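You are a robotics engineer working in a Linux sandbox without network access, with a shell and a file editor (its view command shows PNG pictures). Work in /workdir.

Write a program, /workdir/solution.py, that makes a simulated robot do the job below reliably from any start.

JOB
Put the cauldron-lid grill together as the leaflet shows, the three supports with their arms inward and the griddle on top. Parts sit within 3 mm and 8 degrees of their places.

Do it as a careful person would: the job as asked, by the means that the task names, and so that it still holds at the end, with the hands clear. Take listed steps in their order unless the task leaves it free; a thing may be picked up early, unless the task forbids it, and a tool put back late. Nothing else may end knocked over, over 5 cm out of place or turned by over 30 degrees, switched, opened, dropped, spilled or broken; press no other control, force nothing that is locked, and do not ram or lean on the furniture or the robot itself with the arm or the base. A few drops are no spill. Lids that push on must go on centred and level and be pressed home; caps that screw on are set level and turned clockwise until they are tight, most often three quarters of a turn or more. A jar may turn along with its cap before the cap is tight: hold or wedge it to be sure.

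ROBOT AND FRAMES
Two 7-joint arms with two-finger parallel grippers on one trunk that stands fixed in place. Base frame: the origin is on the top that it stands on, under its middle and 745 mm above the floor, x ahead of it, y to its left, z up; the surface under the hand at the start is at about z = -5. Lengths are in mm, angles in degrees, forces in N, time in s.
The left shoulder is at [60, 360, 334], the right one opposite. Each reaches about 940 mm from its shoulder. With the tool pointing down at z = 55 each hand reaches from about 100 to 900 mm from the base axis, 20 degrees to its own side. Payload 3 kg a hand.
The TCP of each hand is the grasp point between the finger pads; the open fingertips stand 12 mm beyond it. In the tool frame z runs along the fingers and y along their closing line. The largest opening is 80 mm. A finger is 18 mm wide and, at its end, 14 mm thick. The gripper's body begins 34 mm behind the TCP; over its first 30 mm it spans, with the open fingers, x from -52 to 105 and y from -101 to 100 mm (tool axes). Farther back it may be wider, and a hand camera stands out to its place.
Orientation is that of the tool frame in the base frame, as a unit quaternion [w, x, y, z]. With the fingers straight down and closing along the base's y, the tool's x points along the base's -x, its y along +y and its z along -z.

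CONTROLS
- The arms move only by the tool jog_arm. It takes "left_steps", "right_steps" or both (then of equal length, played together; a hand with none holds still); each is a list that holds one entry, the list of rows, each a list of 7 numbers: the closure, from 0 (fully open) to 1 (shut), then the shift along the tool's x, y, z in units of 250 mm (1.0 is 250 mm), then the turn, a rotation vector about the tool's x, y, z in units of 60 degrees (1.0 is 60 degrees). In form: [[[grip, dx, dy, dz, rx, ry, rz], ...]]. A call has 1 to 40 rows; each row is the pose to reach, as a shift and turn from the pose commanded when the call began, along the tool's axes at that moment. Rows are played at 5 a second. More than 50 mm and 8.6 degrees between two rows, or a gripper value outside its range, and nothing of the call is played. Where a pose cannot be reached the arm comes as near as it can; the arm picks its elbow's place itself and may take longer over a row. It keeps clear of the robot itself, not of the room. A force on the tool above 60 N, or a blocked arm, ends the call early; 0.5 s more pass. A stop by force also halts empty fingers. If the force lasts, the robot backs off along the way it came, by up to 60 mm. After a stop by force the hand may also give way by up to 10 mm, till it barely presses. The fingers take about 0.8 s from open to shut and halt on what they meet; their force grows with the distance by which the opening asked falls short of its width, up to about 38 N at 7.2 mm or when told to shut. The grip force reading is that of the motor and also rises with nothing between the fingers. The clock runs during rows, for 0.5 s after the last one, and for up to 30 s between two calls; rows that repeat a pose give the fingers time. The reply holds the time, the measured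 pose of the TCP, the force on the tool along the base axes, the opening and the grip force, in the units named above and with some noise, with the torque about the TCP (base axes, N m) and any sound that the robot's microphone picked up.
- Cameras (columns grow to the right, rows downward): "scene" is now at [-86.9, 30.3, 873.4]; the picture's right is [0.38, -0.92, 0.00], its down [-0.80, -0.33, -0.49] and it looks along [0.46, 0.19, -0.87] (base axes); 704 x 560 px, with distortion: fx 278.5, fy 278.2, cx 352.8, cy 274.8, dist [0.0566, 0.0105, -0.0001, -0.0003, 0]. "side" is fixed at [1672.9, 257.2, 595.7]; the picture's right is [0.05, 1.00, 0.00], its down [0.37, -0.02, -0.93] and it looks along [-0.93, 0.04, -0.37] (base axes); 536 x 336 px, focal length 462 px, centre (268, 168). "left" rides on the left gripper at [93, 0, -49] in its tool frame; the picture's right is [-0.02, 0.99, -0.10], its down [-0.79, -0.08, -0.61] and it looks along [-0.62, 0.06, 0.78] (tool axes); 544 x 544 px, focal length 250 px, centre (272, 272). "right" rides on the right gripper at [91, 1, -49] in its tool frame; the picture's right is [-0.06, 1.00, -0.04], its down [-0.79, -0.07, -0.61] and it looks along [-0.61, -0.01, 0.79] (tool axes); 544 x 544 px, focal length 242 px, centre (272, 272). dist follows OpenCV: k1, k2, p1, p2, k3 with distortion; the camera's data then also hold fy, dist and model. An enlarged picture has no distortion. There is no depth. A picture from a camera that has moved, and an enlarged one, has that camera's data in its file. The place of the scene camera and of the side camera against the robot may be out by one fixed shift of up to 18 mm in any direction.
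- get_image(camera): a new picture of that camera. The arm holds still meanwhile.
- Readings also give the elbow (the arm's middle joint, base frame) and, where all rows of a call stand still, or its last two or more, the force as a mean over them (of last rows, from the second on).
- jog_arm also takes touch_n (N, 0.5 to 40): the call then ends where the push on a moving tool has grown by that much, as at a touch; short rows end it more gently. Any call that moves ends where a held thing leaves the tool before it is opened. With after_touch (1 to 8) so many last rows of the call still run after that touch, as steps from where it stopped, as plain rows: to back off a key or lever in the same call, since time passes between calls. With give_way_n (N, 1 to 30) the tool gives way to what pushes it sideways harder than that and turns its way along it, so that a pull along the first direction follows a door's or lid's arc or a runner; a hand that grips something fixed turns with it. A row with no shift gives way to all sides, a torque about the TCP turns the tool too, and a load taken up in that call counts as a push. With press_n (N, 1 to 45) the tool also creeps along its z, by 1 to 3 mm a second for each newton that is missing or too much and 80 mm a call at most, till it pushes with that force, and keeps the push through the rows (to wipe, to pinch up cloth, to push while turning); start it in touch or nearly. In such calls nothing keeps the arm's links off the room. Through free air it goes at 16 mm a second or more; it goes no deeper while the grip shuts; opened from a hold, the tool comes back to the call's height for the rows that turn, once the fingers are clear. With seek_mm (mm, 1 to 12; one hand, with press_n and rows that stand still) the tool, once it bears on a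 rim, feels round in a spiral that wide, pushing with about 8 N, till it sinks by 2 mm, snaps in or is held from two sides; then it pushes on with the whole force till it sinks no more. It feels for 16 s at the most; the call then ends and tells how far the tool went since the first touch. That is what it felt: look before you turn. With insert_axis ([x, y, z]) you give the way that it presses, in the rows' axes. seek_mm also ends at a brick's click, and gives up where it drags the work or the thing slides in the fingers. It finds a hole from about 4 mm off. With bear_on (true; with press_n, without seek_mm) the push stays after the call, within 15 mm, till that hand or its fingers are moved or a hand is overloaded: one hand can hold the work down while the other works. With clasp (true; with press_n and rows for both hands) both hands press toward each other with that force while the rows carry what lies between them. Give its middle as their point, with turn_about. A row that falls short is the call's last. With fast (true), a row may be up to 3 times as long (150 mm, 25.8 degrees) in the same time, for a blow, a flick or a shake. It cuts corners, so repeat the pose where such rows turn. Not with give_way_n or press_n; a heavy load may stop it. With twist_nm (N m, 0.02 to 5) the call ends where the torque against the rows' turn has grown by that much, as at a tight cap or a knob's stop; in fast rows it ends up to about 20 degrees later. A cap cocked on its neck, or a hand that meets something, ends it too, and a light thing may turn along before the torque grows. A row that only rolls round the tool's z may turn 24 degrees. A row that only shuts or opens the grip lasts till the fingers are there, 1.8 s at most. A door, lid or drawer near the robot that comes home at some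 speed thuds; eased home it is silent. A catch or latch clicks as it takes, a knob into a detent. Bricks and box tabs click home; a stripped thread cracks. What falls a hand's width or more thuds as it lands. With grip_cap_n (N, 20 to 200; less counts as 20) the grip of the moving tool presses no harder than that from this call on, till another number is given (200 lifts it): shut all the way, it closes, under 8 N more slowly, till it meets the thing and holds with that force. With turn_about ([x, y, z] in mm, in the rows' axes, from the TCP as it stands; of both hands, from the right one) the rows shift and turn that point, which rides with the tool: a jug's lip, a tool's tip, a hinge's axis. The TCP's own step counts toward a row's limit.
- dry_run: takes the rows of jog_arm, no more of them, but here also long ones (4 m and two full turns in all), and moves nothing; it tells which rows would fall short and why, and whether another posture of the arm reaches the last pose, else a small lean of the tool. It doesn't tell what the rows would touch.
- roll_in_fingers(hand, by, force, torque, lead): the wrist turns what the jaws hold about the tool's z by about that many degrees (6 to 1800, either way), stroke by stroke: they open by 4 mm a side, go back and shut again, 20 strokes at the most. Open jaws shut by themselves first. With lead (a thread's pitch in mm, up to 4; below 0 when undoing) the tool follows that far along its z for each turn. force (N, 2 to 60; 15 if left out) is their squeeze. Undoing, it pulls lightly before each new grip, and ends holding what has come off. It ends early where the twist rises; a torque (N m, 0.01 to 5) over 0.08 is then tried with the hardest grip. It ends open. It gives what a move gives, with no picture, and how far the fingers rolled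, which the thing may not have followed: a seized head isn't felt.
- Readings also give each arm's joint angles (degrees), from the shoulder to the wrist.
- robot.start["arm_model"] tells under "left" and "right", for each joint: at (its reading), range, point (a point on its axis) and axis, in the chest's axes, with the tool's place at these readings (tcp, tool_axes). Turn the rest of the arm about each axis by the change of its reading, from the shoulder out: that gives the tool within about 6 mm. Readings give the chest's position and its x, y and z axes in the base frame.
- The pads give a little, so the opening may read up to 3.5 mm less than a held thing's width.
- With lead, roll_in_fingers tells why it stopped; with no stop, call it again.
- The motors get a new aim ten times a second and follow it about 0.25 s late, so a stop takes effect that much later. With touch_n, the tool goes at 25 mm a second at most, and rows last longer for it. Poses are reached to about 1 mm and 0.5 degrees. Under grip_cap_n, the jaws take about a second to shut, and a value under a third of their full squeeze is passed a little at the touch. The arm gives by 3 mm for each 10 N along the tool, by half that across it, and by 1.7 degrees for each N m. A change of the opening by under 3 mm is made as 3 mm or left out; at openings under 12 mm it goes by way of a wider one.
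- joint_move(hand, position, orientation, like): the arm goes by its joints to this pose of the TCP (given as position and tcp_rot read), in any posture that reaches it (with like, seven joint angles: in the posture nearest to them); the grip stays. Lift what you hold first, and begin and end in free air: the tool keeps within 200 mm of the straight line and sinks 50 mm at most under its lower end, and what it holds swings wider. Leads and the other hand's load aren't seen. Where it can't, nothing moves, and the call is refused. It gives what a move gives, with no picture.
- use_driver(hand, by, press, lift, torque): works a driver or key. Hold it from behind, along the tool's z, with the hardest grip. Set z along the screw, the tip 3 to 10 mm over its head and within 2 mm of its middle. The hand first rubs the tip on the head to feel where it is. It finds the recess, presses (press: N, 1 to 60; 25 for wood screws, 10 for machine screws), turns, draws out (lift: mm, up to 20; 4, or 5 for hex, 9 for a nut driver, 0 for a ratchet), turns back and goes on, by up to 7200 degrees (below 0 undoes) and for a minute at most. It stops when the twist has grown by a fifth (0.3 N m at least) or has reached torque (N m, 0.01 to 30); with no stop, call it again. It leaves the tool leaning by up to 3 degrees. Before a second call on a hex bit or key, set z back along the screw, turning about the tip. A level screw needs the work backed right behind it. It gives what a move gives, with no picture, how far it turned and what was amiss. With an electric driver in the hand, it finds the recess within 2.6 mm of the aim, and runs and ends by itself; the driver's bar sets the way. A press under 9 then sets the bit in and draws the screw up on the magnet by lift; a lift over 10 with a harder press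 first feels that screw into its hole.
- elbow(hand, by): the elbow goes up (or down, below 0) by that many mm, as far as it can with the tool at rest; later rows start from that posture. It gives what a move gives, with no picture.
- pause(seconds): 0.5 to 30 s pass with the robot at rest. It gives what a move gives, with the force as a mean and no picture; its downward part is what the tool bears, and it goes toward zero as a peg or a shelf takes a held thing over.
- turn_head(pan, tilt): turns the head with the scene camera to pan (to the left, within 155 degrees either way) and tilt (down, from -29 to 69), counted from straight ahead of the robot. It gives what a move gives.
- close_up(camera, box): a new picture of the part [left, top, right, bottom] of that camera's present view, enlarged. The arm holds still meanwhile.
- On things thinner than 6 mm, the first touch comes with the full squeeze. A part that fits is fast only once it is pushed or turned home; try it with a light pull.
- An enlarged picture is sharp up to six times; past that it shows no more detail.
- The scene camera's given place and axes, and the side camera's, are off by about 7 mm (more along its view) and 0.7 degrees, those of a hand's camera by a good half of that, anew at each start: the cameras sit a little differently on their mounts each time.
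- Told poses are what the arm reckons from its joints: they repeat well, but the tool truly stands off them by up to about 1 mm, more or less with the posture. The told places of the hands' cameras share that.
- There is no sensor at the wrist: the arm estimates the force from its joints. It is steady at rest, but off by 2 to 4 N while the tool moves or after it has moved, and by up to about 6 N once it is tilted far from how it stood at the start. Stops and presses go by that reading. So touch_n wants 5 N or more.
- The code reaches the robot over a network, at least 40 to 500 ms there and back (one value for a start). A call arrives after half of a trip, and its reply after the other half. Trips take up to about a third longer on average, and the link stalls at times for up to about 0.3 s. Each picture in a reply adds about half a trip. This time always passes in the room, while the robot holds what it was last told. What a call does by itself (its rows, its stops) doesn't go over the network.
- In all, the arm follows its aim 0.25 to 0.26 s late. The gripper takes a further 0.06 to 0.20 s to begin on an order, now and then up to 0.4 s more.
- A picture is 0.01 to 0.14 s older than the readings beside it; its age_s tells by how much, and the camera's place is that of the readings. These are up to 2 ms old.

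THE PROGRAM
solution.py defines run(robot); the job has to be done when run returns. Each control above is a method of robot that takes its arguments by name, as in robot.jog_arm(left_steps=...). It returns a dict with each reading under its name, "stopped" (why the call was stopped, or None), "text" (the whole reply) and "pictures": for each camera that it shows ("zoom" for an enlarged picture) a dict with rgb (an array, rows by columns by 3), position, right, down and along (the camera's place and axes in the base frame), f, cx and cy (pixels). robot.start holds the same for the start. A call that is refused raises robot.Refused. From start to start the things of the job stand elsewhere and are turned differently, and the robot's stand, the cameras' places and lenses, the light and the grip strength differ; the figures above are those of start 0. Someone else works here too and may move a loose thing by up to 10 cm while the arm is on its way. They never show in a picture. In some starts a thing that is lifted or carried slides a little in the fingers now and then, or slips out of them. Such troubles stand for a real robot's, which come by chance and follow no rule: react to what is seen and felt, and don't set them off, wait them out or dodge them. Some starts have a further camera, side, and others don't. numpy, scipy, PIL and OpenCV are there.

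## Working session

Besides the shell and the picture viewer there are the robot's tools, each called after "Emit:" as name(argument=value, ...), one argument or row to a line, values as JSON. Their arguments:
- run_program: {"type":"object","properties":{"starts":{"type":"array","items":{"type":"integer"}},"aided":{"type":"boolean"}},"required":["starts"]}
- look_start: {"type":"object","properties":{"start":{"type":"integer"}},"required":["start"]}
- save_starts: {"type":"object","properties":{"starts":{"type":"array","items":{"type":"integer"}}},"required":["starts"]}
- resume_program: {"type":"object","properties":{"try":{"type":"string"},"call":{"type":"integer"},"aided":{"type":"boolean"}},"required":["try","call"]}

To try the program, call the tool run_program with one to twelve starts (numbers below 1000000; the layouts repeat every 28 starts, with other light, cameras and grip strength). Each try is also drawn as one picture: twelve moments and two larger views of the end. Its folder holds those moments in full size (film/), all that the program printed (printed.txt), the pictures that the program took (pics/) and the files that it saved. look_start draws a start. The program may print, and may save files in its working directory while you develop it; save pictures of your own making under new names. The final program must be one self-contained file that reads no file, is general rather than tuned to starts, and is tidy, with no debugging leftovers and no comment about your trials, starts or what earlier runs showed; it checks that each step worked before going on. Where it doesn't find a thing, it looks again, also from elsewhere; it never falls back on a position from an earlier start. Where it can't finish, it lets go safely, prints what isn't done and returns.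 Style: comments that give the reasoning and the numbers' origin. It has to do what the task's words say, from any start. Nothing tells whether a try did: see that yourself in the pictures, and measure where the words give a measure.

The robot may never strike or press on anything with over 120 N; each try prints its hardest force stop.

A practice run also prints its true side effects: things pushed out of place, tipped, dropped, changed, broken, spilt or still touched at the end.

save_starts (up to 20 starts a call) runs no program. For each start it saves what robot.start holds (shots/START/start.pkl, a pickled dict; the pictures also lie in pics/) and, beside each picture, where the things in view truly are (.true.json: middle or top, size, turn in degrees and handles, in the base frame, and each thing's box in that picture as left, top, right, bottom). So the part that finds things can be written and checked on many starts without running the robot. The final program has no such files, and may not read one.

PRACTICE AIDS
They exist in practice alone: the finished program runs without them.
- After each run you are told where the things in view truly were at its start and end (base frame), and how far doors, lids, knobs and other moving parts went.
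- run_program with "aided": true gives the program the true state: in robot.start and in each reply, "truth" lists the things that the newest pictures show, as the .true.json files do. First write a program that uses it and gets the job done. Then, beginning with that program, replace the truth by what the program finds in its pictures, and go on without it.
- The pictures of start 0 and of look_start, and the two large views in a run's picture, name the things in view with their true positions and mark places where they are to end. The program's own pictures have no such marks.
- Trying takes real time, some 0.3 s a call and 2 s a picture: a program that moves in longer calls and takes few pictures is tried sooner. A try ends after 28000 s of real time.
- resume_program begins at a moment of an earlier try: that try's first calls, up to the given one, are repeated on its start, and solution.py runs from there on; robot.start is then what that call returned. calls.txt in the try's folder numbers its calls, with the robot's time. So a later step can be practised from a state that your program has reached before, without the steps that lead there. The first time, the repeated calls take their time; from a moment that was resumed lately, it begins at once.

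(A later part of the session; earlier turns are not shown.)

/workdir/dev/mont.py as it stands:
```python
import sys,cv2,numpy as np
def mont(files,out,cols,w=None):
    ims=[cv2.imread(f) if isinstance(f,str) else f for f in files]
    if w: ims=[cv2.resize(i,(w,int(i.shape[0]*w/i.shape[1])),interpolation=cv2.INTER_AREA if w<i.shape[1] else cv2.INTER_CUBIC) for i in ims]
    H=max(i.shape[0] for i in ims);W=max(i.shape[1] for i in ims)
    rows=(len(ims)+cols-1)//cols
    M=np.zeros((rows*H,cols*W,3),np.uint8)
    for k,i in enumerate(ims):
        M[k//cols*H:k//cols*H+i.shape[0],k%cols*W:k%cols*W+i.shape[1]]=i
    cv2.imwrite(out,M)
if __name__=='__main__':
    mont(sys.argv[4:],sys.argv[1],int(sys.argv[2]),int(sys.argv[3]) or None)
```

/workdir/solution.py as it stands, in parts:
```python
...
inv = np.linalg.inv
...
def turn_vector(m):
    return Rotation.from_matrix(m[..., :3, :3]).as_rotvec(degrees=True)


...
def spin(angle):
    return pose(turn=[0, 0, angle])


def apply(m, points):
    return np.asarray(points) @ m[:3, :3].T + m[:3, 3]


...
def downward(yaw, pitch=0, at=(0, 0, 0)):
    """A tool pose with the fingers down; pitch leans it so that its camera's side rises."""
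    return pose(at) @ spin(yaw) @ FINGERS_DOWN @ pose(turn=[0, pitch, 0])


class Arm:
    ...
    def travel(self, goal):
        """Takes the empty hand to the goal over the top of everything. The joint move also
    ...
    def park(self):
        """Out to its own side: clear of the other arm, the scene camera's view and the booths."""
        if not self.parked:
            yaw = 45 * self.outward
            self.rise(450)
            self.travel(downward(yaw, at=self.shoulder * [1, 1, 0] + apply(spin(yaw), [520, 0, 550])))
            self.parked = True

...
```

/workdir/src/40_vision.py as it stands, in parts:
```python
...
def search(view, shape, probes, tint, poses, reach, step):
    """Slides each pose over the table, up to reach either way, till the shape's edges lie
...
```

```bash
cd /workdir && grep -v '^$' runs/013_start0/printed.txt | cut -c1-190 | awk 'NR<=92 || NR>150'
```

```text
[   0] STEP drip pan
[   1]     l n5 ->[402.9 538.  450. ] err [-0.6  0.1  0.5] rot 0.1 gap 80.0 F [ 1. -1.  2.]  
[   2]    travel left [-42.  -5.  -2.  93.  -0.  93.   0.]
[   3]     r n4 ->[653.6   4.1 450. ] err [-0.3 -0.2 -1. ] rot 0.1 gap 80.0 F [-2. -2.  0.]  
[   5]    travel right [-45.  -5.   0.  93.   0.  93.   0.]
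[  33]     l n1 ->[363.6 228.3 349.9] err [-0.5 -0.1  0.1] rot 0.3 gap 80.0 F [ 1. -2.  1.]  
[  33]    travel left [ 23. -41.   1. 153.   1.  68.  -0.]
[  37]   fit calibrate [1] found 0.78 [-0.02  0.01  0.06  0.07  0.03  0.01]
[  39]     l n8 ->[431.5 183.7 182.9] err [1.  0.5 0.5] rot 0.3 gap 80.0 F [-1.  0.  0.]  
[  42]   fit calibrate [2] found 0.73 [-0.   -0.    0.02  0.04  0.    0.01]
[  46]     l n21 ->[411.3 145.9 262.3] err [0.8 0.  0. ] rot 0.4 gap 80.0 F [ 1. -2.  1.]  
[  49]   fit calibrate [3] found 0.72 [-0.   -0.01  0.01  0.02 -0.03 -0.  ]
[  51]     l n5 ->[418.9 177.6 171.3] err [ 1.1 -0.2  0.6] rot 0.6 gap 80.0 F [-0. -1. -0.]  
[  54]   fit calibrate [4] found 0.72 [-0.    0.01  0.    0.02 -0.03  0.  ]
[  58]     l n21 ->[419.7 184.9 182.2] err [-0.1 -0.8  0.7] rot 0.3 gap 80.0 F [ 0. -2. -1.]  
[  61]   fit calibrate [5] found 0.72 [-0.01 -0.01  0.   -0.02 -0.05 -0.  ]
[  61] calibrated left [ 0.69 -2.79 -6.08] [-0.15 -0.07 -0.07] body [424.51 187.46  45.41] [-0.01 -0.04 26.29] 1.0009
[  63]     l n7 ->[420.  184.1 450. ] err [-1.2  0.9  0.4] rot 0.2 gap 80.0 F [ 1. -1. -0.]  
[  66]    travel left [-42.  -5.  -3.  93.  -0.  93.   0.]
[  69]     r n1 ->[385.8 126.1 349.8] err [-0.4 -0.4  0.4] rot 0.4 gap 80.0 F [0. 0. 0.]  
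[  69]    travel right [ 49.   6.   7. 109.  -0.  65.   0.]
[  72]   fit calibrate [6] found 0.72 [-0.04 -0.05  0.14 -0.08  0.04 -0.  ]
[  74]     r n8 ->[428.2 194.8 186.6] err [ 0.5 -0.4 -0.1] rot 0.2 gap 80.0 F [ 0. -2.  3.]  
[  77]   fit calibrate [7] found 0.72 [ 0.   -0.    0.    0.   -0.02 -0.  ]
[  81]     r n21 ->[389.1 218.6 266. ] err [-0.  -0.2 -0.1] rot 0.4 gap 80.0 F [-2. -1. -0.]  
[  84]   fit calibrate [8] found 0.73 [-0.   -0.    0.01  0.02 -0.   -0.  ]
[  86]     r n5 ->[413.7 194.9 174.6] err [-0.1 -0.8 -0.3] rot 0.2 gap 80.0 F [-1. -1.  2.]  
[  89]   fit calibrate [9] found 0.69 [-0.02 -0.01  0.    0.01 -0.03 -0.  ]
[  93]     r n21 ->[415.3 187.1 186.2] err [-0.1 -0.  -0.3] rot 0.3 gap 80.0 F [-2. -1.  1.]  
[  96]   fit calibrate [10] found 0.73 [ 0.   -0.    0.    0.02  0.   -0.  ]
[  96] calibrated right [-2.31 -3.27 -2.71] [0.04 0.02 0.14] body [423.62 187.94  45.43] [-0.03 -0.08 26.32] 0.9978
[  96] STEP drip pan
[  98]     r n7 ->[415.  186.9 450. ] err [0.1 1.9 0.2] rot 0.7 gap 80.0 F [-1. -0. -0.]  
[ 101]    travel right [-42.  -5.  -3.  93.  -0.  93.   0.]
[ 109]   fit survey [11] found 0.70 [-0.2  -0.06  0.3   0.08  0.08  0.02]
[ 122]   find griddle - 0.89 [594.5 476.5   4.6] tilt 0; 0.37 [497.5 196.7  -0.7] tilt 9;
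[ 132]   find burner head - 0.73 [590.8 320.4   3.8] tilt 1; 0.65 [ 57.8 290.7   2.7] tilt 20;
[ 135]   find burner cap - 1.02 [778.2 342.8   0.3] tilt 12; 0.65 [65.9 -4.3  2.8] tilt 18;
[ 143]   find drip pan - 1.00 [240.3  49.4   3.3] tilt 1; 0.36 [574.6 488.6   2.2] tilt 9;
[ 145]   find flame ring - 1.13 [690.8 267.2   3.6] tilt 1; 0.42 [182.4 170.    2.5] tilt 21;
[ 153]   find lid support - 1.18 [120.1 161.    4.2] tilt 2; 1.17 [164.2 196.3   4.4] tilt 3; 1.17 [ 76.1 126.    3.8] tilt 2; 0.64 [417.  489.7   3.8] tilt 2;
[ 153] survey 12 [('lid support', 1.18), ('lid support', 1.17), ('lid support', 1.17), ('flame ring', 1.13), ('burner cap', 1.02), ('drip pan', 1.0), ('griddle', 0.89), ('burner head', 0.73)
[ 154]  plan drip pan right cost 13.4 width 36.7 pitch -0 yaw 75 seat [0. 0. 0.] [ -0.   0. -45.]
[ 171]     r n5 ->[240.   49.3 170.3] err [-0.1  1.3  0.1] rot 0.3 gap 80.0 F [-0. -0.  2.]  
[ 171]    travel right [ 63.  -1.   4. 148.  -1.  33.  -8.]
[ 173]   find drip pan 13 0.98 [239.5  49.2   5.6] tilt 0; 0.17 [270.7  59.7   0.7] tilt 4;
[ 173]  plan drip pan right cost 12.3 width 36.7 pitch -0 yaw 75 seat [0. 0. 0.] [ -0.   0. -30.]
[ 175]     r n2 ->[239.4  49.1 172.6] err [ 0.7 -0.4  0.1] rot 0.4 gap 55.0 F [-1. -0.  0.]  
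[ 175]     r n4 ->[239.4  49.1  82.6] err [-0.4  0.4  0.2] rot 0.4 gap 55.0 F [-2. -1.  1.]  
[ 177]   find drip pan 14 0.91 [239.6  49.3   5.4] tilt 0;
[ 177]     r n1 ->[239.5  49.3  67.4] err [-0.5  0.3  0.1] rot 0.3 gap 55.0 F [-2. -0.  0.]  
[ 179]     r n10 ->[239.5  49.3  22.4] err [-0.3 -0.1  0.1] rot 0.3 gap 55.0 F [-0. -2.  2.] {'touch_n': 7} 
[ 180]     r n1 ->[239.2  49.2  22.5] err [ 0.2  0.1 -0.2] rot 0.4 gap 35.9 F [ 0. -2.  3.]  
[ 182]     r n5 ->[239.4  49.3  47.3] err [ 0.5 -0.3 -0.4] rot 0.2 gap 35.9 F [-1. -1. -2.]  
[ 184]     r n5 ->[239.9  49.  135.7] err [-0.2 -0.4 -0.1] rot 0.1 gap 35.9 F [-1. -1. -3.]  
[ 187]     r n10 ->[423.6 187.9 136.2] err [ 0.6  0.5 -0.6] rot 0.4 gap 35.9 F [-0. -2. -3.]  
[ 189]     r n3 ->[440.3 235.7 185.6] err [-0.2 -0.8 -0.4] rot 0.2 gap 35.9 F [-1. -2. -2.]  
[ 189]   fit sight_body [15] found 0.73 [ 0.31 -0.14 -0.49  0.01 -0.02 -0.  ]
[ 190]     r n3 ->[423.9 187.8 135.7] err [0.2 0.8 0.1] rot 0.2 gap 35.9 F [-1.  0. -1.]  
[ 191]     r n1 ->[423.9 187.8 120.1] err [ 0.   0.3 -0.1] rot 0.2 gap 35.9 F [-1.  0. -2.]  
[ 192]   fit sight_held [16] found 0.79 [ 0.34  0.25 -0.1  -0.2   0.47  0.  ]
[ 193]     r n2 ->[424.2 188.  108. ] err [-0.3 -0.   0.4] rot 0.6 gap 35.9 F [-0. -0. -1.]  
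[ 194]     r n1 ->[424.2 188.  104. ] err [-0.4 -0.3 -0.9] rot 0.2 gap 35.9 F [-1. -1. -2.]  
[ 195]     r n1 ->[424.2 188.  102. ] err [-0.3 -0.3  0.2] rot 0.3 gap 35.9 F [-1. -1. -2.]  
[ 196]     r n4 ->[424.2 188.   96. ] err [0.9 0.6 1. ] rot 0.5 gap 35.9 F [-1. -2. -2.] {'touch_n': 7} 
[ 198]     r n15 ->[424.2 188.   61.3] err [-0.1  0.6 16.2] rot 0.5 gap 35.9 F [-2. -0. -3.] {'touch_n': 7} stopped in row 10 (right hand): the force on the tool changed by as much as was as
[ 200]     r n2 ->[424.2 188.  120. ] err [ 0.3 -0.4  0.1] rot 0.2 gap 35.9 F [-2. -0. -3.]  
[ 200]   fit sight_held [17] found 0.78 [ 0.01 -0.02  0.02 -0.07  0.51  0.  ]
[ 202]     r n2 ->[424.2 188.1 108.1] err [0.3 0.4 0.1] rot 0.5 gap 35.9 F [-2. -0. -3.]  
[ 202]     r n1 ->[424.2 188.1 104.1] err [ 0.1  0.2 -0.5] rot 0.3 gap 35.9 F [-2. -1. -3.]  
[ 203]     r n1 ->[424.2 188.1 102.1] err [-0.2 -0.3  0.1] rot 0.3 gap 35.9 F [-2. -1. -2.]  
[ 205]     r n4 ->[424.2 188.1  96.1] err [-0.2 -0.3  0.3] rot 0.2 gap 35.9 F [-2. -1. -2.] {'touch_n': 7} 
[ 209]     r n15 ->[424.2 188.1  61.3] err [-0.3  0.3  1.9] rot 0.4 gap 35.9 F [-2. -2.  4.] {'touch_n': 7} 
[ 211]     r n1 ->[423.9 188.4  63.2] err [-0.1 -0.1  0.2] rot 0.1 gap 54.8 F [-1. -0.  2.]  
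[ 212]     r n4 ->[423.8 188.3 108.4] err [ 0.2 -0.5 -2.4] rot 0.0 gap 54.8 F [-0. -1. -1.]  
[ 213]     r n4 ->[424.  187.8 181. ] err [0.5 0.3 0.3] rot 0.1 gap 79.8 F [-2. -1. -0.]  
[ 213]   fit verify [18] found 0.80 [-0.28  0.29  2.11  0.22 -0.02  0.  ]
[ 213] STEP burner head
[ 214]  plan burner head left cost 10.2 width 55.5 pitch -0 yaw -0 seat [-0.    0.   16.56] [  0.   0. -45.]
[ 215]     r n7 ->[424.7 188.6 450. ] err [-0.1  1.1 -0.4] rot 0.1 gap 79.8 F [ 0. -1. -0.]  
[ 218]    travel right [-40.  -5.  -5.  92.  -0.  93.   0.]
[ 221]     l n5 ->[591.1 320.3 178.7] err [-1.5 -0.3 -0.7] rot 0.2 gap 80.0 F [-0. -0.  0.]  
[ 221]    travel left [ -2.  10.   7. 130.  -2.  40.   6.]
[ 222]   find burner head 19 0.91 [591.9 318.    0.7] tilt 1;
[ 222]  plan burner head left cost 10.2 width 55.5 pitch -0 yaw 45 seat [-0.    0.   16.56] [  0.   0. -45.]
[ 224]     l n10 ->[592.2 318.4 175.7] err [-0.  -0.8  0.2] rot 0.3 gap 73.0 F [0. 0. 1.]  
[ 225]     l n4 ->[592.2 318.4  85.7] err [0.5 0.2 0.4] rot 0.3 gap 73.0 F [-1. -0.  0.]  
[ 226]   find burner head 20 1.14 [590.1 318.2   5.3] tilt 0;
[ 227]     l n1 ->[590.1 318.3  75.3] err [-0.5  0.4 -0.3] rot 0.5 gap 73.0 F [-1. -1.  0.]  
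[ 228]     l n9 ->[590.1 318.3  30.3] err [0.2 0.3 0.6] rot 0.2 gap 73.0 F [ 0. -1. -0.] {'touch_n': 7} 
[ 230]     l n1 ->[590.3 318.6  30.9] err [ 0.7  0.1 -0.4] rot 0.0 gap 54.6 F [ 1. -1. -0.]  
[ 232]     l n5 ->[591.  318.7  55.5] err [-0.5  0.   0.2] rot 0.0 gap 54.6 F [-0. -2. -2.]  
[ 297]     l n3 ->[779.1 342.8  62.1] err [-0.5  0.1 -0.2] rot 0.3 gap 77.0 F [-1.  1. -1.]  
[ 298]     l n9 ->[779.1 342.8  17.1] err [ 0.2 -0.2 -0.2] rot 0.3 gap 77.0 F [-0.  0. -0.] {'touch_n': 7} 
[ 300]     l n1 ->[779.3 342.6  16.9] err [0.5 0.  0.2] rot 0.3 gap 57.1 F [-2.  1. -1.]  
[ 301]     l n5 ->[779.8 342.6  42.1] err [-0.3  0.2 -0.2] rot 0.1 gap 57.1 F [-1.  1. -3.]  
[ 302]     l n5 ->[779.5 342.8 140.7] err [-0.7  0.  -0.1] rot 0.0 gap 57.1 F [-1.  2. -3.]  
[ 305]     l n15 ->[424.1 187.3 142.6] err [ 0.5 -1.1 -0.7] rot 0.3 gap 57.1 F [ 0.  0. -2.]  
[ 306]     l n1 ->[424.6 186.2 141.9] err [0.1 0.1 0.4] rot 0.1 gap 57.1 F [-0.  0. -2.]  
[ 306]   fit sight_body [33] found 0.72 [-0.05  0.27  0.34 -0.03  0.04  0.01]
[ 307]     l n1 ->[424.1 187.6 142.9] err [0.6 0.3 0.4] rot 0.3 gap 57.1 F [-0.  1. -2.]  
[ 308]     l n2 ->[424.1 187.6 177.9] err [-0.7 -0.  -0.5] rot 0.5 gap 57.1 F [-0. -1. -1.]  
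[ 308]   fit sight_held [34] found 0.82 [ 0.59  0.56 -0.1  -0.04  0.02  0.  ]
[ 309]   fit aim [35] found 0.67 [-0.    0.01  0.01  0.    0.   -0.  ]
[ 310]     l n6 ->[425.  187.1 135.8] err [0.2 0.1 0.4] rot 0.1 gap 57.1 F [-0. -0. -1.]  
[ 311]     l n1 ->[425.  187.1 131.8] err [0.5 0.  0.3] rot 0.1 gap 57.1 F [ 0. -0. -1.]  
[ 312]     l n1 ->[425.  187.1 129.8] err [ 0.3  0.1 -0.3] rot 0.1 gap 57.1 F [-0. -0. -1.]  
[ 314]     l n4 ->[425.  187.1 123.8] err [-0.8  0.1 -0. ] rot 0.1 gap 57.1 F [ 0. -1. -0.] {'touch_n': 7} 
[ 315]     l n2 ->[425.  187.1 120. ] err [ 0.4 -0.2  0.8] rot 0.2 gap 57.1 F [-1.  0.  1.] {'touch_n': 7} 
[ 316]     l n1 ->[425.4 186.9 120.8] err [-0.1  0.4 -1.1] rot 0.0 gap 77.2 F [-0.  1.  0.]  
[ 317]     l n4 ->[425.3 187.3 164.7] err [ 0.2 -1.   0.4] rot 0.0 gap 77.2 F [ 1. -1. -1.]  
[ 318]     l n4 ->[425.5 186.3 240.1] err [-0.9 -0.1 -0.6] rot 0.0 gap 80.0 F [-1.  0. -1.]  
[ 318]   fit verify [36] found 0.82 [ 0.26 -0.29  0.51 -0.06  1.16  0.  ]
[ 318] STEP lid support
[ 318]  plan lid support right cost 25.6 width 12.3 pitch -0 yaw 128 seat [ 0.  90.8  0. ] [ 0.  0. 90.]
[ 320]     l n6 ->[424.5 186.3 450. ] err [0.7 0.1 0.7] rot 0.0 gap 80.0 F [ 1.  0. -2.]  
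[ 321]    travel left [-44.  -6.  -1.  93.   0.  93.   0.]
[ 324]     r n3 ->[167.3 194.6 231.1] err [ -0.1  -0.3 108.2] rot 0.3 gap 79.8 F [-1. -1.  1.]  
[ 324] SETBACK the right hand did not arrive (it fell short)
the right hand did not arrive (it fell short)
[ 325]     r n3 ->[167.2 194.3 450. ] err [ 0.2 -0.2 -0.1] rot 0.3 gap 79.8 F [-0. -2. -0.]  
[ 327]    travel right [-45.  -6.   0.  93.   0.  92.  -0.]
[ 327] END
```

```bash
cd /workdir && R=runs/013_start0; grep -E 'fit (sight|aim|verify)|touch_n' $R/printed.txt | cut -c1-130 | sed -n '9,34p'; python3 dev/mont.py dev/m.png 4 470 $R/v007.jpg $R/v015.jpg $R/v016.jpg $R/v018.jpg $R/v022.jpg $R/v023.jpg $R/v028.jpg $R/v029.jpg; tail -8 $R/calls.txt | cut -c1-400
```

```text
[ 213]   fit verify [18] found 0.80 [-0.28  0.29  2.11  0.22 -0.02  0.  ]
[ 228]     l n9 ->[590.1 318.3  30.3] err [0.2 0.3 0.6] rot 0.2 gap 73.0 F [ 0. -1. -0.] {'touch_n': 7} 
[ 237]   fit sight_body [21] found 0.65 [-0.04 -0.28  1.32  0.04  0.07 -0.  ]
[ 239]   fit sight_held [22] found 0.69 [ 0.62  0.48  0.   -0.26  0.91  0.  ]
[ 240]   fit aim [23] found 0.82 [ 0.28  0.23  0.02 -0.   -0.   -0.  ]
[ 245]     l n4 ->[424.9 187.6 105.5] err [-0.5  0.2  0.3] rot 0.2 gap 54.4 F [-0. -0. -2.] {'touch_n': 7} 
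[ 247]     l n8 ->[424.9 187.6  87.3] err [-0.   0.1  1.1] rot 0.5 gap 54.4 F [-1. -0.  1.] {'touch_n': 7} 
[ 251]   fit verify [24] found 0.83 [ 0.19 -0.24  0.06 -0.37  0.39  0.  ]
[ 262]     l n10 ->[688.1 265.   18.8] err [-0.7  0.   0.1] rot 0.3 gap 73.0 F [ 1.  1. -0.] {'touch_n': 7} 
[ 272]   fit sight_body [27] found 0.71 [ 0.17 -0.05 -0.14  0.06  0.04 -0.01]
[ 275]   fit sight_held [28] found 0.86 [-0.36  0.54  0.18 -0.21  0.35  0.  ]
[ 275]   fit aim [29] found 0.74 [ 0.04  0.43  0.05 -0.    0.    0.  ]
[ 280]     l n4 ->[424.5 187.2 123.7] err [ 0.  0. -0.] rot 0.1 gap 54.4 F [-0. -1.  0.] {'touch_n': 7} 
[ 284]     l n8 ->[424.5 187.2 106.6] err [ 0.2 -0.2  1.4] rot 0.4 gap 54.4 F [-2.  1.  4.] {'touch_n': 7} 
[ 288]   fit verify [30] found 0.95 [ 0.61 -0.61  1.19 -0.19 -0.23 -0.  ]
[ 298]     l n9 ->[779.1 342.8  17.1] err [ 0.2 -0.2 -0.2] rot 0.3 gap 77.0 F [-0.  0. -0.] {'touch_n': 7} 
[ 306]   fit sight_body [33] found 0.72 [-0.05  0.27  0.34 -0.03  0.04  0.01]
[ 308]   fit sight_held [34] found 0.82 [ 0.59  0.56 -0.1  -0.04  0.02  0.  ]
[ 309]   fit aim [35] found 0.67 [-0.    0.01  0.01  0.    0.   -0.  ]
[ 314]     l n4 ->[425.  187.1 123.8] err [-0.8  0.1 -0. ] rot 0.1 gap 57.1 F [ 0. -1. -0.] {'touch_n': 7} 
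[ 315]     l n2 ->[425.  187.1 120. ] err [ 0.4 -0.2  0.8] rot 0.2 gap 57.1 F [-1.  0.  1.] {'touch_n': 7} 
[ 318]   fit verify [36] found 0.82 [ 0.26 -0.29  0.51 -0.06  1.16  0.  ]
163 291.0 s jog_arm
164 291.1 s close_up
165 293.4 s jog_arm
166 296.5 s joint_move
167 300.6 s joint_move
168 301.4 s jog_arm
169 302.6 s jog_arm
170 306.3 s joint_move
```

View /workdir/dev/m.png

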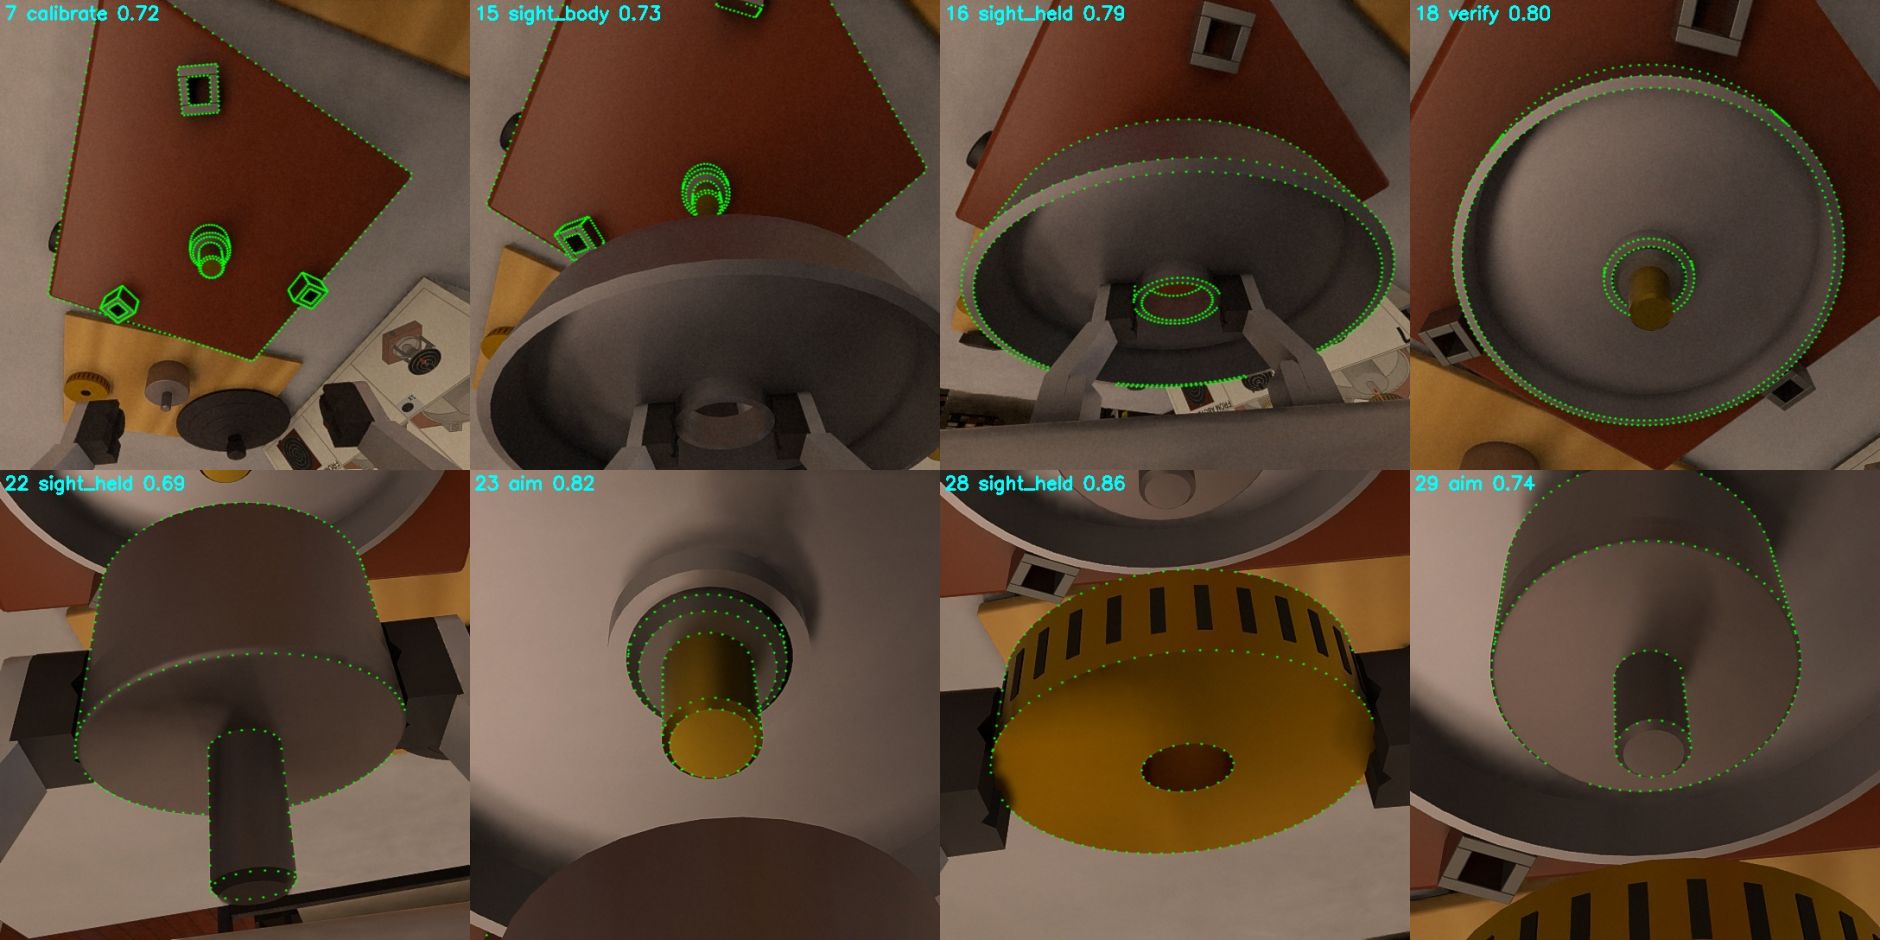

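```bash
cd /workdir && cat > dev/run_x.py <<'E'
def run(robot):
    print(list(robot.start.keys()))
    L,R=[Arm(robot,s) for s in ('left','right')]
    def dry(arm,tools):
        rows=[]
        for t in tools:
            st=inv(arm.tool)@t; rows.append([0.6,*(st[:3,3]/250),*(turn_vector(st)/60)])
        r=robot.dry_run(**{arm.side+'_steps':[np.array(rows).tolist()]})
        return r
    L.park(); R.park()
    first=True
    for az,rad,z in ((45,520,550),(90,350,680),(125,350,680)):
        L.travel(downward(az,at=L.shoulder*[1,1,0]+apply(spin(az),[rad,0,z]))); print('LEFT',az,L.joints,L.stopped)
        for yaw in (128,-52):
            R.travel(downward(yaw,0,[260,60,350])); print(' R',R.joints,R.stopped)
            for p in ((167,194),(123,220),(80,188),(38,156),(100,67)):
                out=[]
                for pitch in (0,20,-20):
                    r=dry(R,[downward(yaw,pitch,[*p,z]) for z in (350,230,140,81)])
                    if first: print(r); first=False
                    out.append(r['text'][:200])
                print('  ',yaw,p,*out,sep='\n       ')
    print('\n'*3000)
E
cat src/[1-5]*.py dev/run_x.py > solution.py
```

```text
(no output)
```

Emit:
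run_program(
  starts=[0],
  aided=true,
)

```text
start 0: the program ran to its end; ended at 49 s after 103 calls; force stops 0; side effects: none; picture: runs/014_start0/film.png
truly, at the start (base frame, mm): grill body middle [425.0, 184.0, 40.0], turned 26.0 degrees; drip pan middle [240.0, 50.0, 17.0], turned -163.0 degrees; burner head middle [590.0, 319.0, 31.0], turned -103.0 degrees; flame ring middle [688.0, 266.0, 12.0], turned 143.0 degrees; burner cap middle [777.0, 342.0, 11.0], turned 14.0 degrees; lid support middle [87.0, 114.0, 55.0], turned 128.0 degrees; lid support middle [132.0, 150.0, 55.0], turned 128.0 degrees; lid support middle [176.0, 185.0, 55.0], turned 128.0 degrees; cauldron lid griddle middle [593.0, 474.0, 32.0], turned 85.0 degrees; grill leaflet middle [395.0, 565.0, 121.0], turned 34.0 degrees; burner parts board middle [619.0, 360.0, 0.0], turned 34.0 degrees
truly, at the end (base frame, mm): grill body middle [425.0, 184.0, 40.0], turned 26.0 degrees; drip pan middle [240.0, 50.0, 17.0], turned -163.0 degrees; burner head middle [590.0, 319.0, 31.0], turned -103.0 degrees; flame ring middle [688.0, 266.0, 12.0], turned 143.0 degrees; burner cap middle [777.0, 342.0, 11.0], turned 14.0 degrees; lid support middle [87.0, 114.0, 55.0], turned 128.0 degrees; lid support middle [132.0, 150.0, 55.0], turned 128.0 degrees; lid support middle [176.0, 185.0, 55.0], turned 128.0 degrees; cauldron lid griddle middle [593.0, 474.0, 32.0], turned 85.0 degrees; grill parts board middle [189.0, 78.0, 9.0], turned 38.0 degrees
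```

```bash
cd /workdir && grep -v '^$' runs/014_start0/printed.txt | cut -c1-700 | head -24
```

```text
['stopped', 'text', 't', 'left_position', 'left_tcp_rot', 'left_ft_force', 'left_wrist_torque', 'left_finger_gap', 'left_finger_force', 'left_joint angles', 'left_elbow', 'right_position', 'right_tcp_rot', 'right_ft_force', 'right_wrist_torque', 'right_finger_gap', 'right_finger_force', 'right_joint angles', 'right_elbow', 'chest position', 'chest axes', 'head pan, tilt', 'truth', 'pictures', 'arm_model']
LEFT 45 [-42.3  -5.5  -2.5  92.8  -0.3  92.7   0.2] None
 R [ 62.5 -14.9   2.  132.3   0.6  62.5 -63.9] None
{'stopped': None, 'text': 'right hand would fall short: row 2, 3, 4 (row 2: the arm would meet the other arm; short by 110.0 mm and 0.0 degrees; another posture of the arm reaches the last pose)', 'right hand would fall short': 'row 2, 3, 4 (row 2: the arm would meet the other arm; short by 110.0 mm and 0.0 degrees; another posture of the arm reaches the last pose)', 'truth': [{'name': 'grill body', 'centre': [425.0, 184.0, 40.0], 'size': [206.0, 214.0, 90.0], 'yaw': 26.0, 'tilt': 0, 'foot_top_z': [-5.0, 85.0]}, {'name': 'drip pan', 'centre': [240.0, 50.0, 17.0], 'size': [148.0, 145.0, 23.0], 'yaw': -163.0, 'tilt': 0, 'foot_top_z': [6.0, 28.0]}, {'name': 'burner head', 'centre': [590.0, 319.
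  
       128
       (167, 194)
       right hand would fall short: row 2, 3, 4 (row 2: the arm would meet the other arm; short by 110.0 mm and 0.0 degrees; another posture of the arm reaches the last pose)
       right hand would fall short: row 1, 2, 3, 4 (row 1: the arm would meet the other arm; short by 15.0 mm and 2.0 degrees; no clear posture reaches the last pose from here; it does with the tool turned b
       every row is in reach
  
       128
       (123, 220)
       right hand would fall short: row 1, 2, 3, 4 (row 1: the arm would meet the other arm; short by 38.0 mm and 0.0 degrees; no clear posture reaches the last pose from here; it does with the tool turned b
       right hand would fall short: row 1, 2, 3, 4 (row 1: the arm would meet the other arm; short by 55.0 mm and 5.0 degrees; no clear posture reaches the last pose from here; it does with the tool turned b
       right hand would fall short: row 1, 2, 3, 4 (row 1: the arm would meet the other arm; short by 14.0 mm and 1.0 degrees; another posture of the arm reaches the last pose)
  
       128
       (80, 188)
       right hand would fall short: row 1, 2, 3, 4 (row 1: the arm would meet the other arm; short by 15.0 mm and 0.0 degrees; another posture of the arm reaches the last pose)
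       right hand would fall short: row 1, 2, 3, 4 (row 1: the arm would meet the other arm; short by 30.0 mm and 3.0 degrees; no clear posture reaches the last pose from here; it does with the tool turned b
       right hand would fall short: row 2, 3, 4 (row 2: the arm would meet the other arm; short by 115.0 mm and 0.0 degrees; another posture of the arm reaches the last pose)
  
       128
```

```bash
cd /workdir && python3 - <<'E'
import re
L=[l.strip() for l in open('runs/014_start0/printed.txt') if l.strip()]
o=''
for l in L:
    if l.startswith('LEFT'): o+='\n'+l
    elif l in('128','-52'): o+='\n  '+l
    elif l.startswith('('): o+=' '+l
    elif l.startswith('every'): o+=' | ok'
    elif l.startswith('right hand'):
        m=re.search(r'short: row ([\d, ]+)\(row \d: (.*?); short by ([\d.]+)',l); o+=' | '+m[1].replace(', ','')+m[2].replace('the arm would meet','')+' '+m[3]
print(o)
E
python3 dev/mont.py dev/m.png 2 700 $(ls runs/014_start0/film/* | tail -2); ls runs/014_start0/film/
```

```text
LEFT 45 [-42.3  -5.5  -2.5  92.8  -0.3  92.7   0.2] None
  128 (167, 194) | 234  the other arm 110.0 | 1234  the other arm 15.0 | ok
  128 (123, 220) | 1234  the other arm 38.0 | 1234  the other arm 55.0 | 1234  the other arm 14.0
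  128 (80, 188) | 1234  the other arm 15.0 | 1234  the other arm 30.0 | 234  the other arm 115.0
  128 (38, 156) | 234  the other arm 84.0 | 1234  the other arm 8.0 | 234  the robot's body 20.0
  128 (100, 67) | 34  the robot's body 18.0 | 34  the robot's body 79.0 | ok
  -52 (167, 194) | 1234  the other arm 36.0 | 234  the other arm 103.0 | 1234  the other arm 64.0
  -52 (123, 220) | 1234  the other arm 76.0 | 1234  the other arm 20.0 | 1234  the other arm 103.0
  -52 (80, 188) | 1234  the robot's body 15.0 | 234  the other arm 113.0 | 1234  the robot's body 65.0
  -52 (38, 156) | 1234  the robot's body 51.0 | 234  the robot's body 56.0 | 1234  the robot's body 92.0
  -52 (100, 67) | 234  the robot's body 19.0 | ok | 1234  the robot's body 26.0
LEFT 90 [-86.5 -24.6  -2.1  90.7  -1.1 113.7   1. ] None
  128 (167, 194) | ok | 1234  the other arm 42.0 | ok
  128 (123, 220) | 1234  the other arm 26.0 | 1234  the other arm 78.0 | ok
  128 (80, 188) | 1234  the other arm 28.0 | 1234  the other arm 81.0 | ok
  128 (38, 156) | 234  the robot's body 40.0 | 1234  the other arm 85.0 | 234  the robot's body 19.0
  128 (100, 67) | 34  the robot's body 21.0 | 34  the robot's body 79.0 | ok
  -52 (167, 194) | 1234  the other arm 27.0 | 234  the other arm 120.0 | 1234  the other arm 45.0
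  -52 (123, 220) | 1234  the other arm 75.0 | 1234  the other arm 58.0 | 1234  the other arm 80.0
  -52 (80, 188) | 1234  the other arm 64.0 | 12  the other arm 48.0 | 1234  the other arm 83.0
  -52 (38, 156) | 1234  the robot's body 51.0 | 234  the robot's body 58.0 | 1234  the robot's body 92.0
  -52 (100, 67) | 234  the robot's body 20.0 | ok | 1234  the robot's body 26.0
LEFT 125 [-120.   -24.5   -3.1   90.6   -1.4  113.9    1.4] None
  128 (167, 194) | 12  the other arm 4.0 | 1234  the other arm 57.0 | ok
  128 (123, 220) | 1234  the other arm 51.0 | 1234  the other arm 95.0 | ok
  128 (80, 188) | 1234  the other arm 32.0 | 1234  the other arm 93.0 | ok
  128 (38, 156) | 234  the robot's body 40.0 | 1234  the other arm 50.0 | 234  the robot's body 13.0
  128 (100, 67) | 34  the robot's body 21.0 | 34  the robot's body 79.0 | ok
  -52 (167, 194) | 124  the other arm 27.0 | 1  the other arm 11.0 | 1234  the other arm 57.0
  -52 (123, 220) | 1234  the other arm 68.0 | 1234  the other arm 62.0 | 1234  the other arm 95.0
  -52 (80, 188) | 1234  the other arm 36.0 | ok | 1234  the other arm 94.0
  -52 (38, 156) | 1234  the robot's body 51.0 | 234  the robot's body 54.0 | 1234  the robot's body 92.0
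  -52 (100, 67) | 234  the robot's body 19.0 | ok | 1234  the robot's body 26.0
00_0s.png
01_8s.png
02_8s.png
03_13s.png
04_19s.png
05_27s.png
06_27s.png
07_33s.png
08_41s.png
09_48s.png
10_48s.png
11_49s.png
```

View /workdir/dev/m.png

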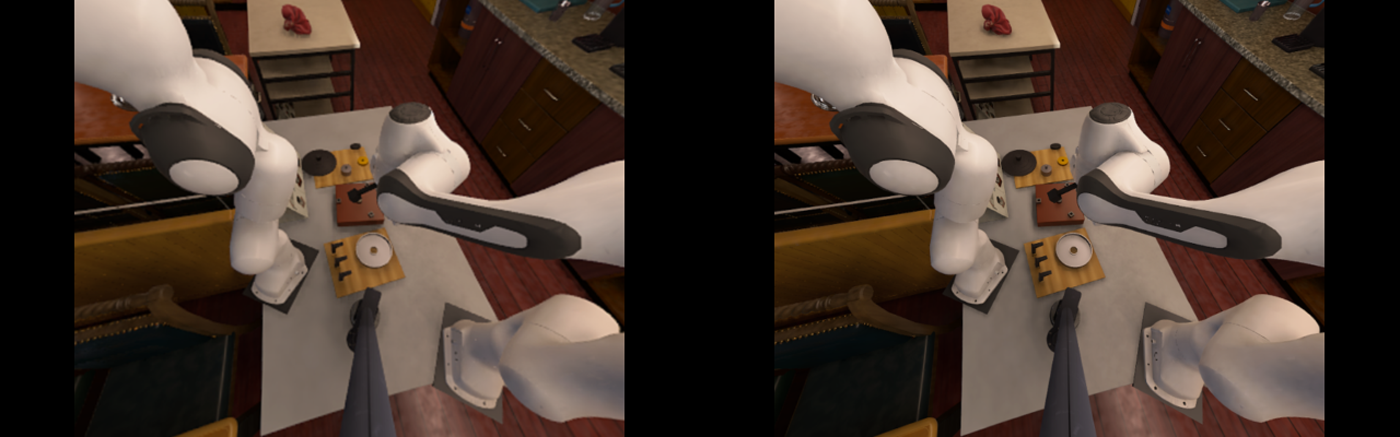

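```bash
cd /workdir
cat > dev/run_x.py <<'E'
def run(robot):
    import re
    L,R=[Arm(robot,s) for s in ('left','right')]
    def dry(arm,tools):
        rows=[]
        for t in tools:
            st=inv(arm.tool)@t; rows.append([0.6,*(st[:3,3]/250),*(turn_vector(st)/60)])
        l=robot.dry_run(**{arm.side+'_steps':[np.array(rows).tolist()]})['text']
        m=re.search(r'short: row ([\d, ]+)\(row \d: (.*?); short by ([\d.]+)',l)
        return m[1].replace(', ','')+m[2][-4:]+' '+m[3] if m else 'ok'
    L.park(); R.park()
    ims=[]
    for pan in (120,60,-60,-120):
        robot.turn_head(pan=pan,tilt=15); ims.append(robot.get_image(camera='scene')['pictures']['scene']['rgb'][:,:,::-1])
    cv2.imwrite('pano.png',np.hstack(ims))
    robot.turn_head(pan=0,tilt=60)
    for az,rad,z in ((95,520,600),):
        L.travel(downward(az,at=L.shoulder*[1,1,0]+apply(spin(az),[rad,0,z]))); print('LEFT',az,L.joints,L.stopped)
        for yaw,sg in ((128,-1),(-52,1)):
            R.travel(downward(yaw,0,[260,60,350])); print(' R',R.joints,R.stopped)
            for p in ((167,194),(123,220),(80,188),(38,156),(100,67)):
                print('  ',yaw,p,*[dry(R,[downward(yaw,pitch*sg,[*p,z]) for z in (350,230,140,81)]) for pitch in (0,10,20,30,40)],sep=' | ')
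    print('\n'*3000)
E
cat src/[1-5]*.py dev/run_x.py > solution.py
```

```text
(no output)
```

Emit:
run_program(
  starts=[1,12,22],
  aided=true,
)

```text
start 1: the program ran to its end; ended at 39 s after 66 calls; force stops 0; side effects: none; picture: runs/015_start1/film.png
truly, at the start (base frame, mm): grill body middle [437.0, 155.0, 36.0], turned 132.0 degrees; drip pan middle [217.0, -18.0, 14.0], turned 55.0 degrees; burner head middle [651.0, 257.0, 29.0], turned -95.0 degrees; flame ring middle [732.0, 369.0, 11.0], turned 112.0 degrees; burner cap middle [465.0, 369.0, 11.0], turned 65.0 degrees; lid support middle [109.0, 57.0, 51.0], turned 132.0 degrees; lid support middle [149.0, 93.0, 51.0], turned 132.0 degrees; lid support middle [188.0, 130.0, 51.0], turned 132.0 degrees; cauldron lid griddle middle [580.0, 428.0, 30.0], turned -23.0 degrees; grill leaflet middle [389.0, 578.0, 122.0], turned 38.0 degrees; burner parts board middle [605.0, 353.0, -1.0], turned 43.0 degrees
truly, at the end (base frame, mm): grill body middle [437.0, 155.0, 36.0], turned 132.0 degrees; drip pan middle [217.0, -18.0, 14.0], turned 55.0 degrees; burner head middle [651.0, 257.0, 29.0], turned -95.0 degrees; flame ring middle [732.0, 369.0, 11.0], turned 112.0 degrees; burner cap middle [465.0, 369.0, 11.0], turned 65.0 degrees; lid support middle [109.0, 57.0, 51.0], turned 132.0 degrees; lid support middle [149.0, 93.0, 51.0], turned 132.0 degrees; lid support middle [188.0, 130.0, 51.0], turned 132.0 degrees; cauldron lid griddle middle [580.0, 428.0, 30.0], turned -23.0 degrees; grill parts board middle [207.0, 29.0, 6.0], turned 42.0 degrees

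start 12: the program ran to its end; ended at 48 s after 66 calls; force stops 0; side effects: none; picture: runs/015_start12/film.png
truly, at the start (base frame, mm): grill body middle [357.0, -242.0, 42.0], turned -43.0 degrees; drip pan middle [175.0, -106.0, 18.0], turned -105.0 degrees; burner head middle [414.0, -428.0, 33.0], turned 60.0 degrees; flame ring middle [570.0, -536.0, 13.0], turned -78.0 degrees; burner cap middle [486.0, -496.0, 13.0], turned 25.0 degrees; lid support middle [219.0, 49.0, 58.0], turned 47.0 degrees; lid support middle [262.0, 9.0, 58.0], turned 47.0 degrees; lid support middle [306.0, -31.0, 58.0], turned 47.0 degrees; cauldron lid griddle middle [592.0, -334.0, 34.0], turned -8.0 degrees; burner parts board middle [553.0, -409.0, 1.0], turned -35.0 degrees; grill leaflet middle [744.0, -169.0, 127.0], turned -44.0 degrees; grill parts board middle [198.0, -61.0, 10.0], turned -43.0 degrees
truly, at the end (base frame, mm): grill body middle [357.0, -242.0, 42.0], turned -43.0 degrees; drip pan middle [175.0, -106.0, 18.0], turned -105.0 degrees; burner head middle [414.0, -428.0, 33.0], turned 60.0 degrees; flame ring middle [570.0, -536.0, 13.0], turned -78.0 degrees; burner cap middle [486.0, -496.0, 13.0], turned 25.0 degrees; lid support middle [219.0, 49.0, 58.0], turned 47.0 degrees; lid support middle [262.0, 9.0, 58.0], turned 47.0 degrees; lid support middle [306.0, -31.0, 58.0], turned 47.0 degrees; cauldron lid griddle middle [592.0, -334.0, 34.0], turned -8.0 degrees; grill parts board middle [198.0, -61.0, 10.0], turned -43.0 degrees

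start 22: the program ran to its end; ended at 36 s after 66 calls; force stops 0; side effects: none; picture: runs/015_start22/film.png
truly, at the start (base frame, mm): grill body middle [510.0, 120.0, 37.0], turned -174.0 degrees; drip pan middle [798.0, 253.0, 13.0], turned 157.0 degrees; burner head middle [289.0, 161.0, 27.0], turned 54.0 degrees; flame ring middle [214.0, 158.0, 8.0], turned 99.0 degrees; burner cap middle [145.0, 94.0, 8.0], turned -141.0 degrees; lid support middle [871.0, 90.0, 53.0], turned -80.0 degrees; lid support middle [813.0, 79.0, 53.0], turned -80.0 degrees; lid support middle [756.0, 68.0, 53.0], turned -80.0 degrees; cauldron lid griddle middle [257.0, -10.0, 28.0], turned 176.0 degrees; grill leaflet middle [419.0, -205.0, 113.0], turned -164.0 degrees
truly, at the end (base frame, mm): grill body middle [510.0, 120.0, 37.0], turned -174.0 degrees; drip pan middle [798.0, 253.0, 13.0], turned 157.0 degrees; burner head middle [289.0, 161.0, 27.0], turned 54.0 degrees; flame ring middle [214.0, 158.0, 8.0], turned 99.0 degrees; burner cap middle [145.0, 94.0, 8.0], turned -141.0 degrees; lid support middle [871.0, 90.0, 53.0], turned -80.0 degrees; lid support middle [813.0, 79.0, 53.0], turned -80.0 degrees; lid support middle [756.0, 68.0, 53.0], turned -80.0 degrees; cauldron lid griddle middle [257.0, -10.0, 28.0], turned 176.0 degrees; burner parts board middle [244.0, 35.0, -4.0], turned -163.0 degrees; grill leaflet middle [419.0, -205.0, 113.0], turned -164.0 degrees
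```

```bash
cd /workdir && grep -v '^$' runs/015_start1/printed.txt | cut -c1-200 | head -24; python3 dev/mont.py dev/m.png 1 1900 runs/015_start{1,12,22}/pano.png
```

```text
LEFT 95 [-82.5  -2.1 -12.   81.1  -0.5 101.1   0.2] None
 R [ 62.7 -15.1   1.7 132.4   0.5  62.5 -63.8] None
   | 128 | (167, 194) | ok | ok | ok | ok | ok
   | 128 | (123, 220) | 234  arm 98.0 | ok | ok | ok | ok
   | 128 | (80, 188) | ok | ok | ok | ok | ok
   | 128 | (38, 156) | 234 body 46.0 | 234 body 20.0 | 234 body 20.0 | ok | ok
   | 128 | (100, 67) | 34 body 18.0 | 34 body 7.0 | ok | ok | ok
 R [ 59.6 -15.    4.6 132.4   1.4  62.6 115.5] None
   | -52 | (167, 194) | 234  arm 91.0 | 234  arm 47.0 | ok | ok | ok
   | -52 | (123, 220) | 1234  arm 29.0 | 1234  arm 24.0 | 1234  arm 8.0 | ok | ok
   | -52 | (80, 188) | 1234 body 14.0 | 34 body 56.0 | ok | ok | ok
   | -52 | (38, 156) | 1234 body 51.0 | 1234 body 21.0 | 234 body 54.0 | ok | ok
   | -52 | (100, 67) | 234 body 18.0 | 34 body 13.0 | ok | ok | ok
```

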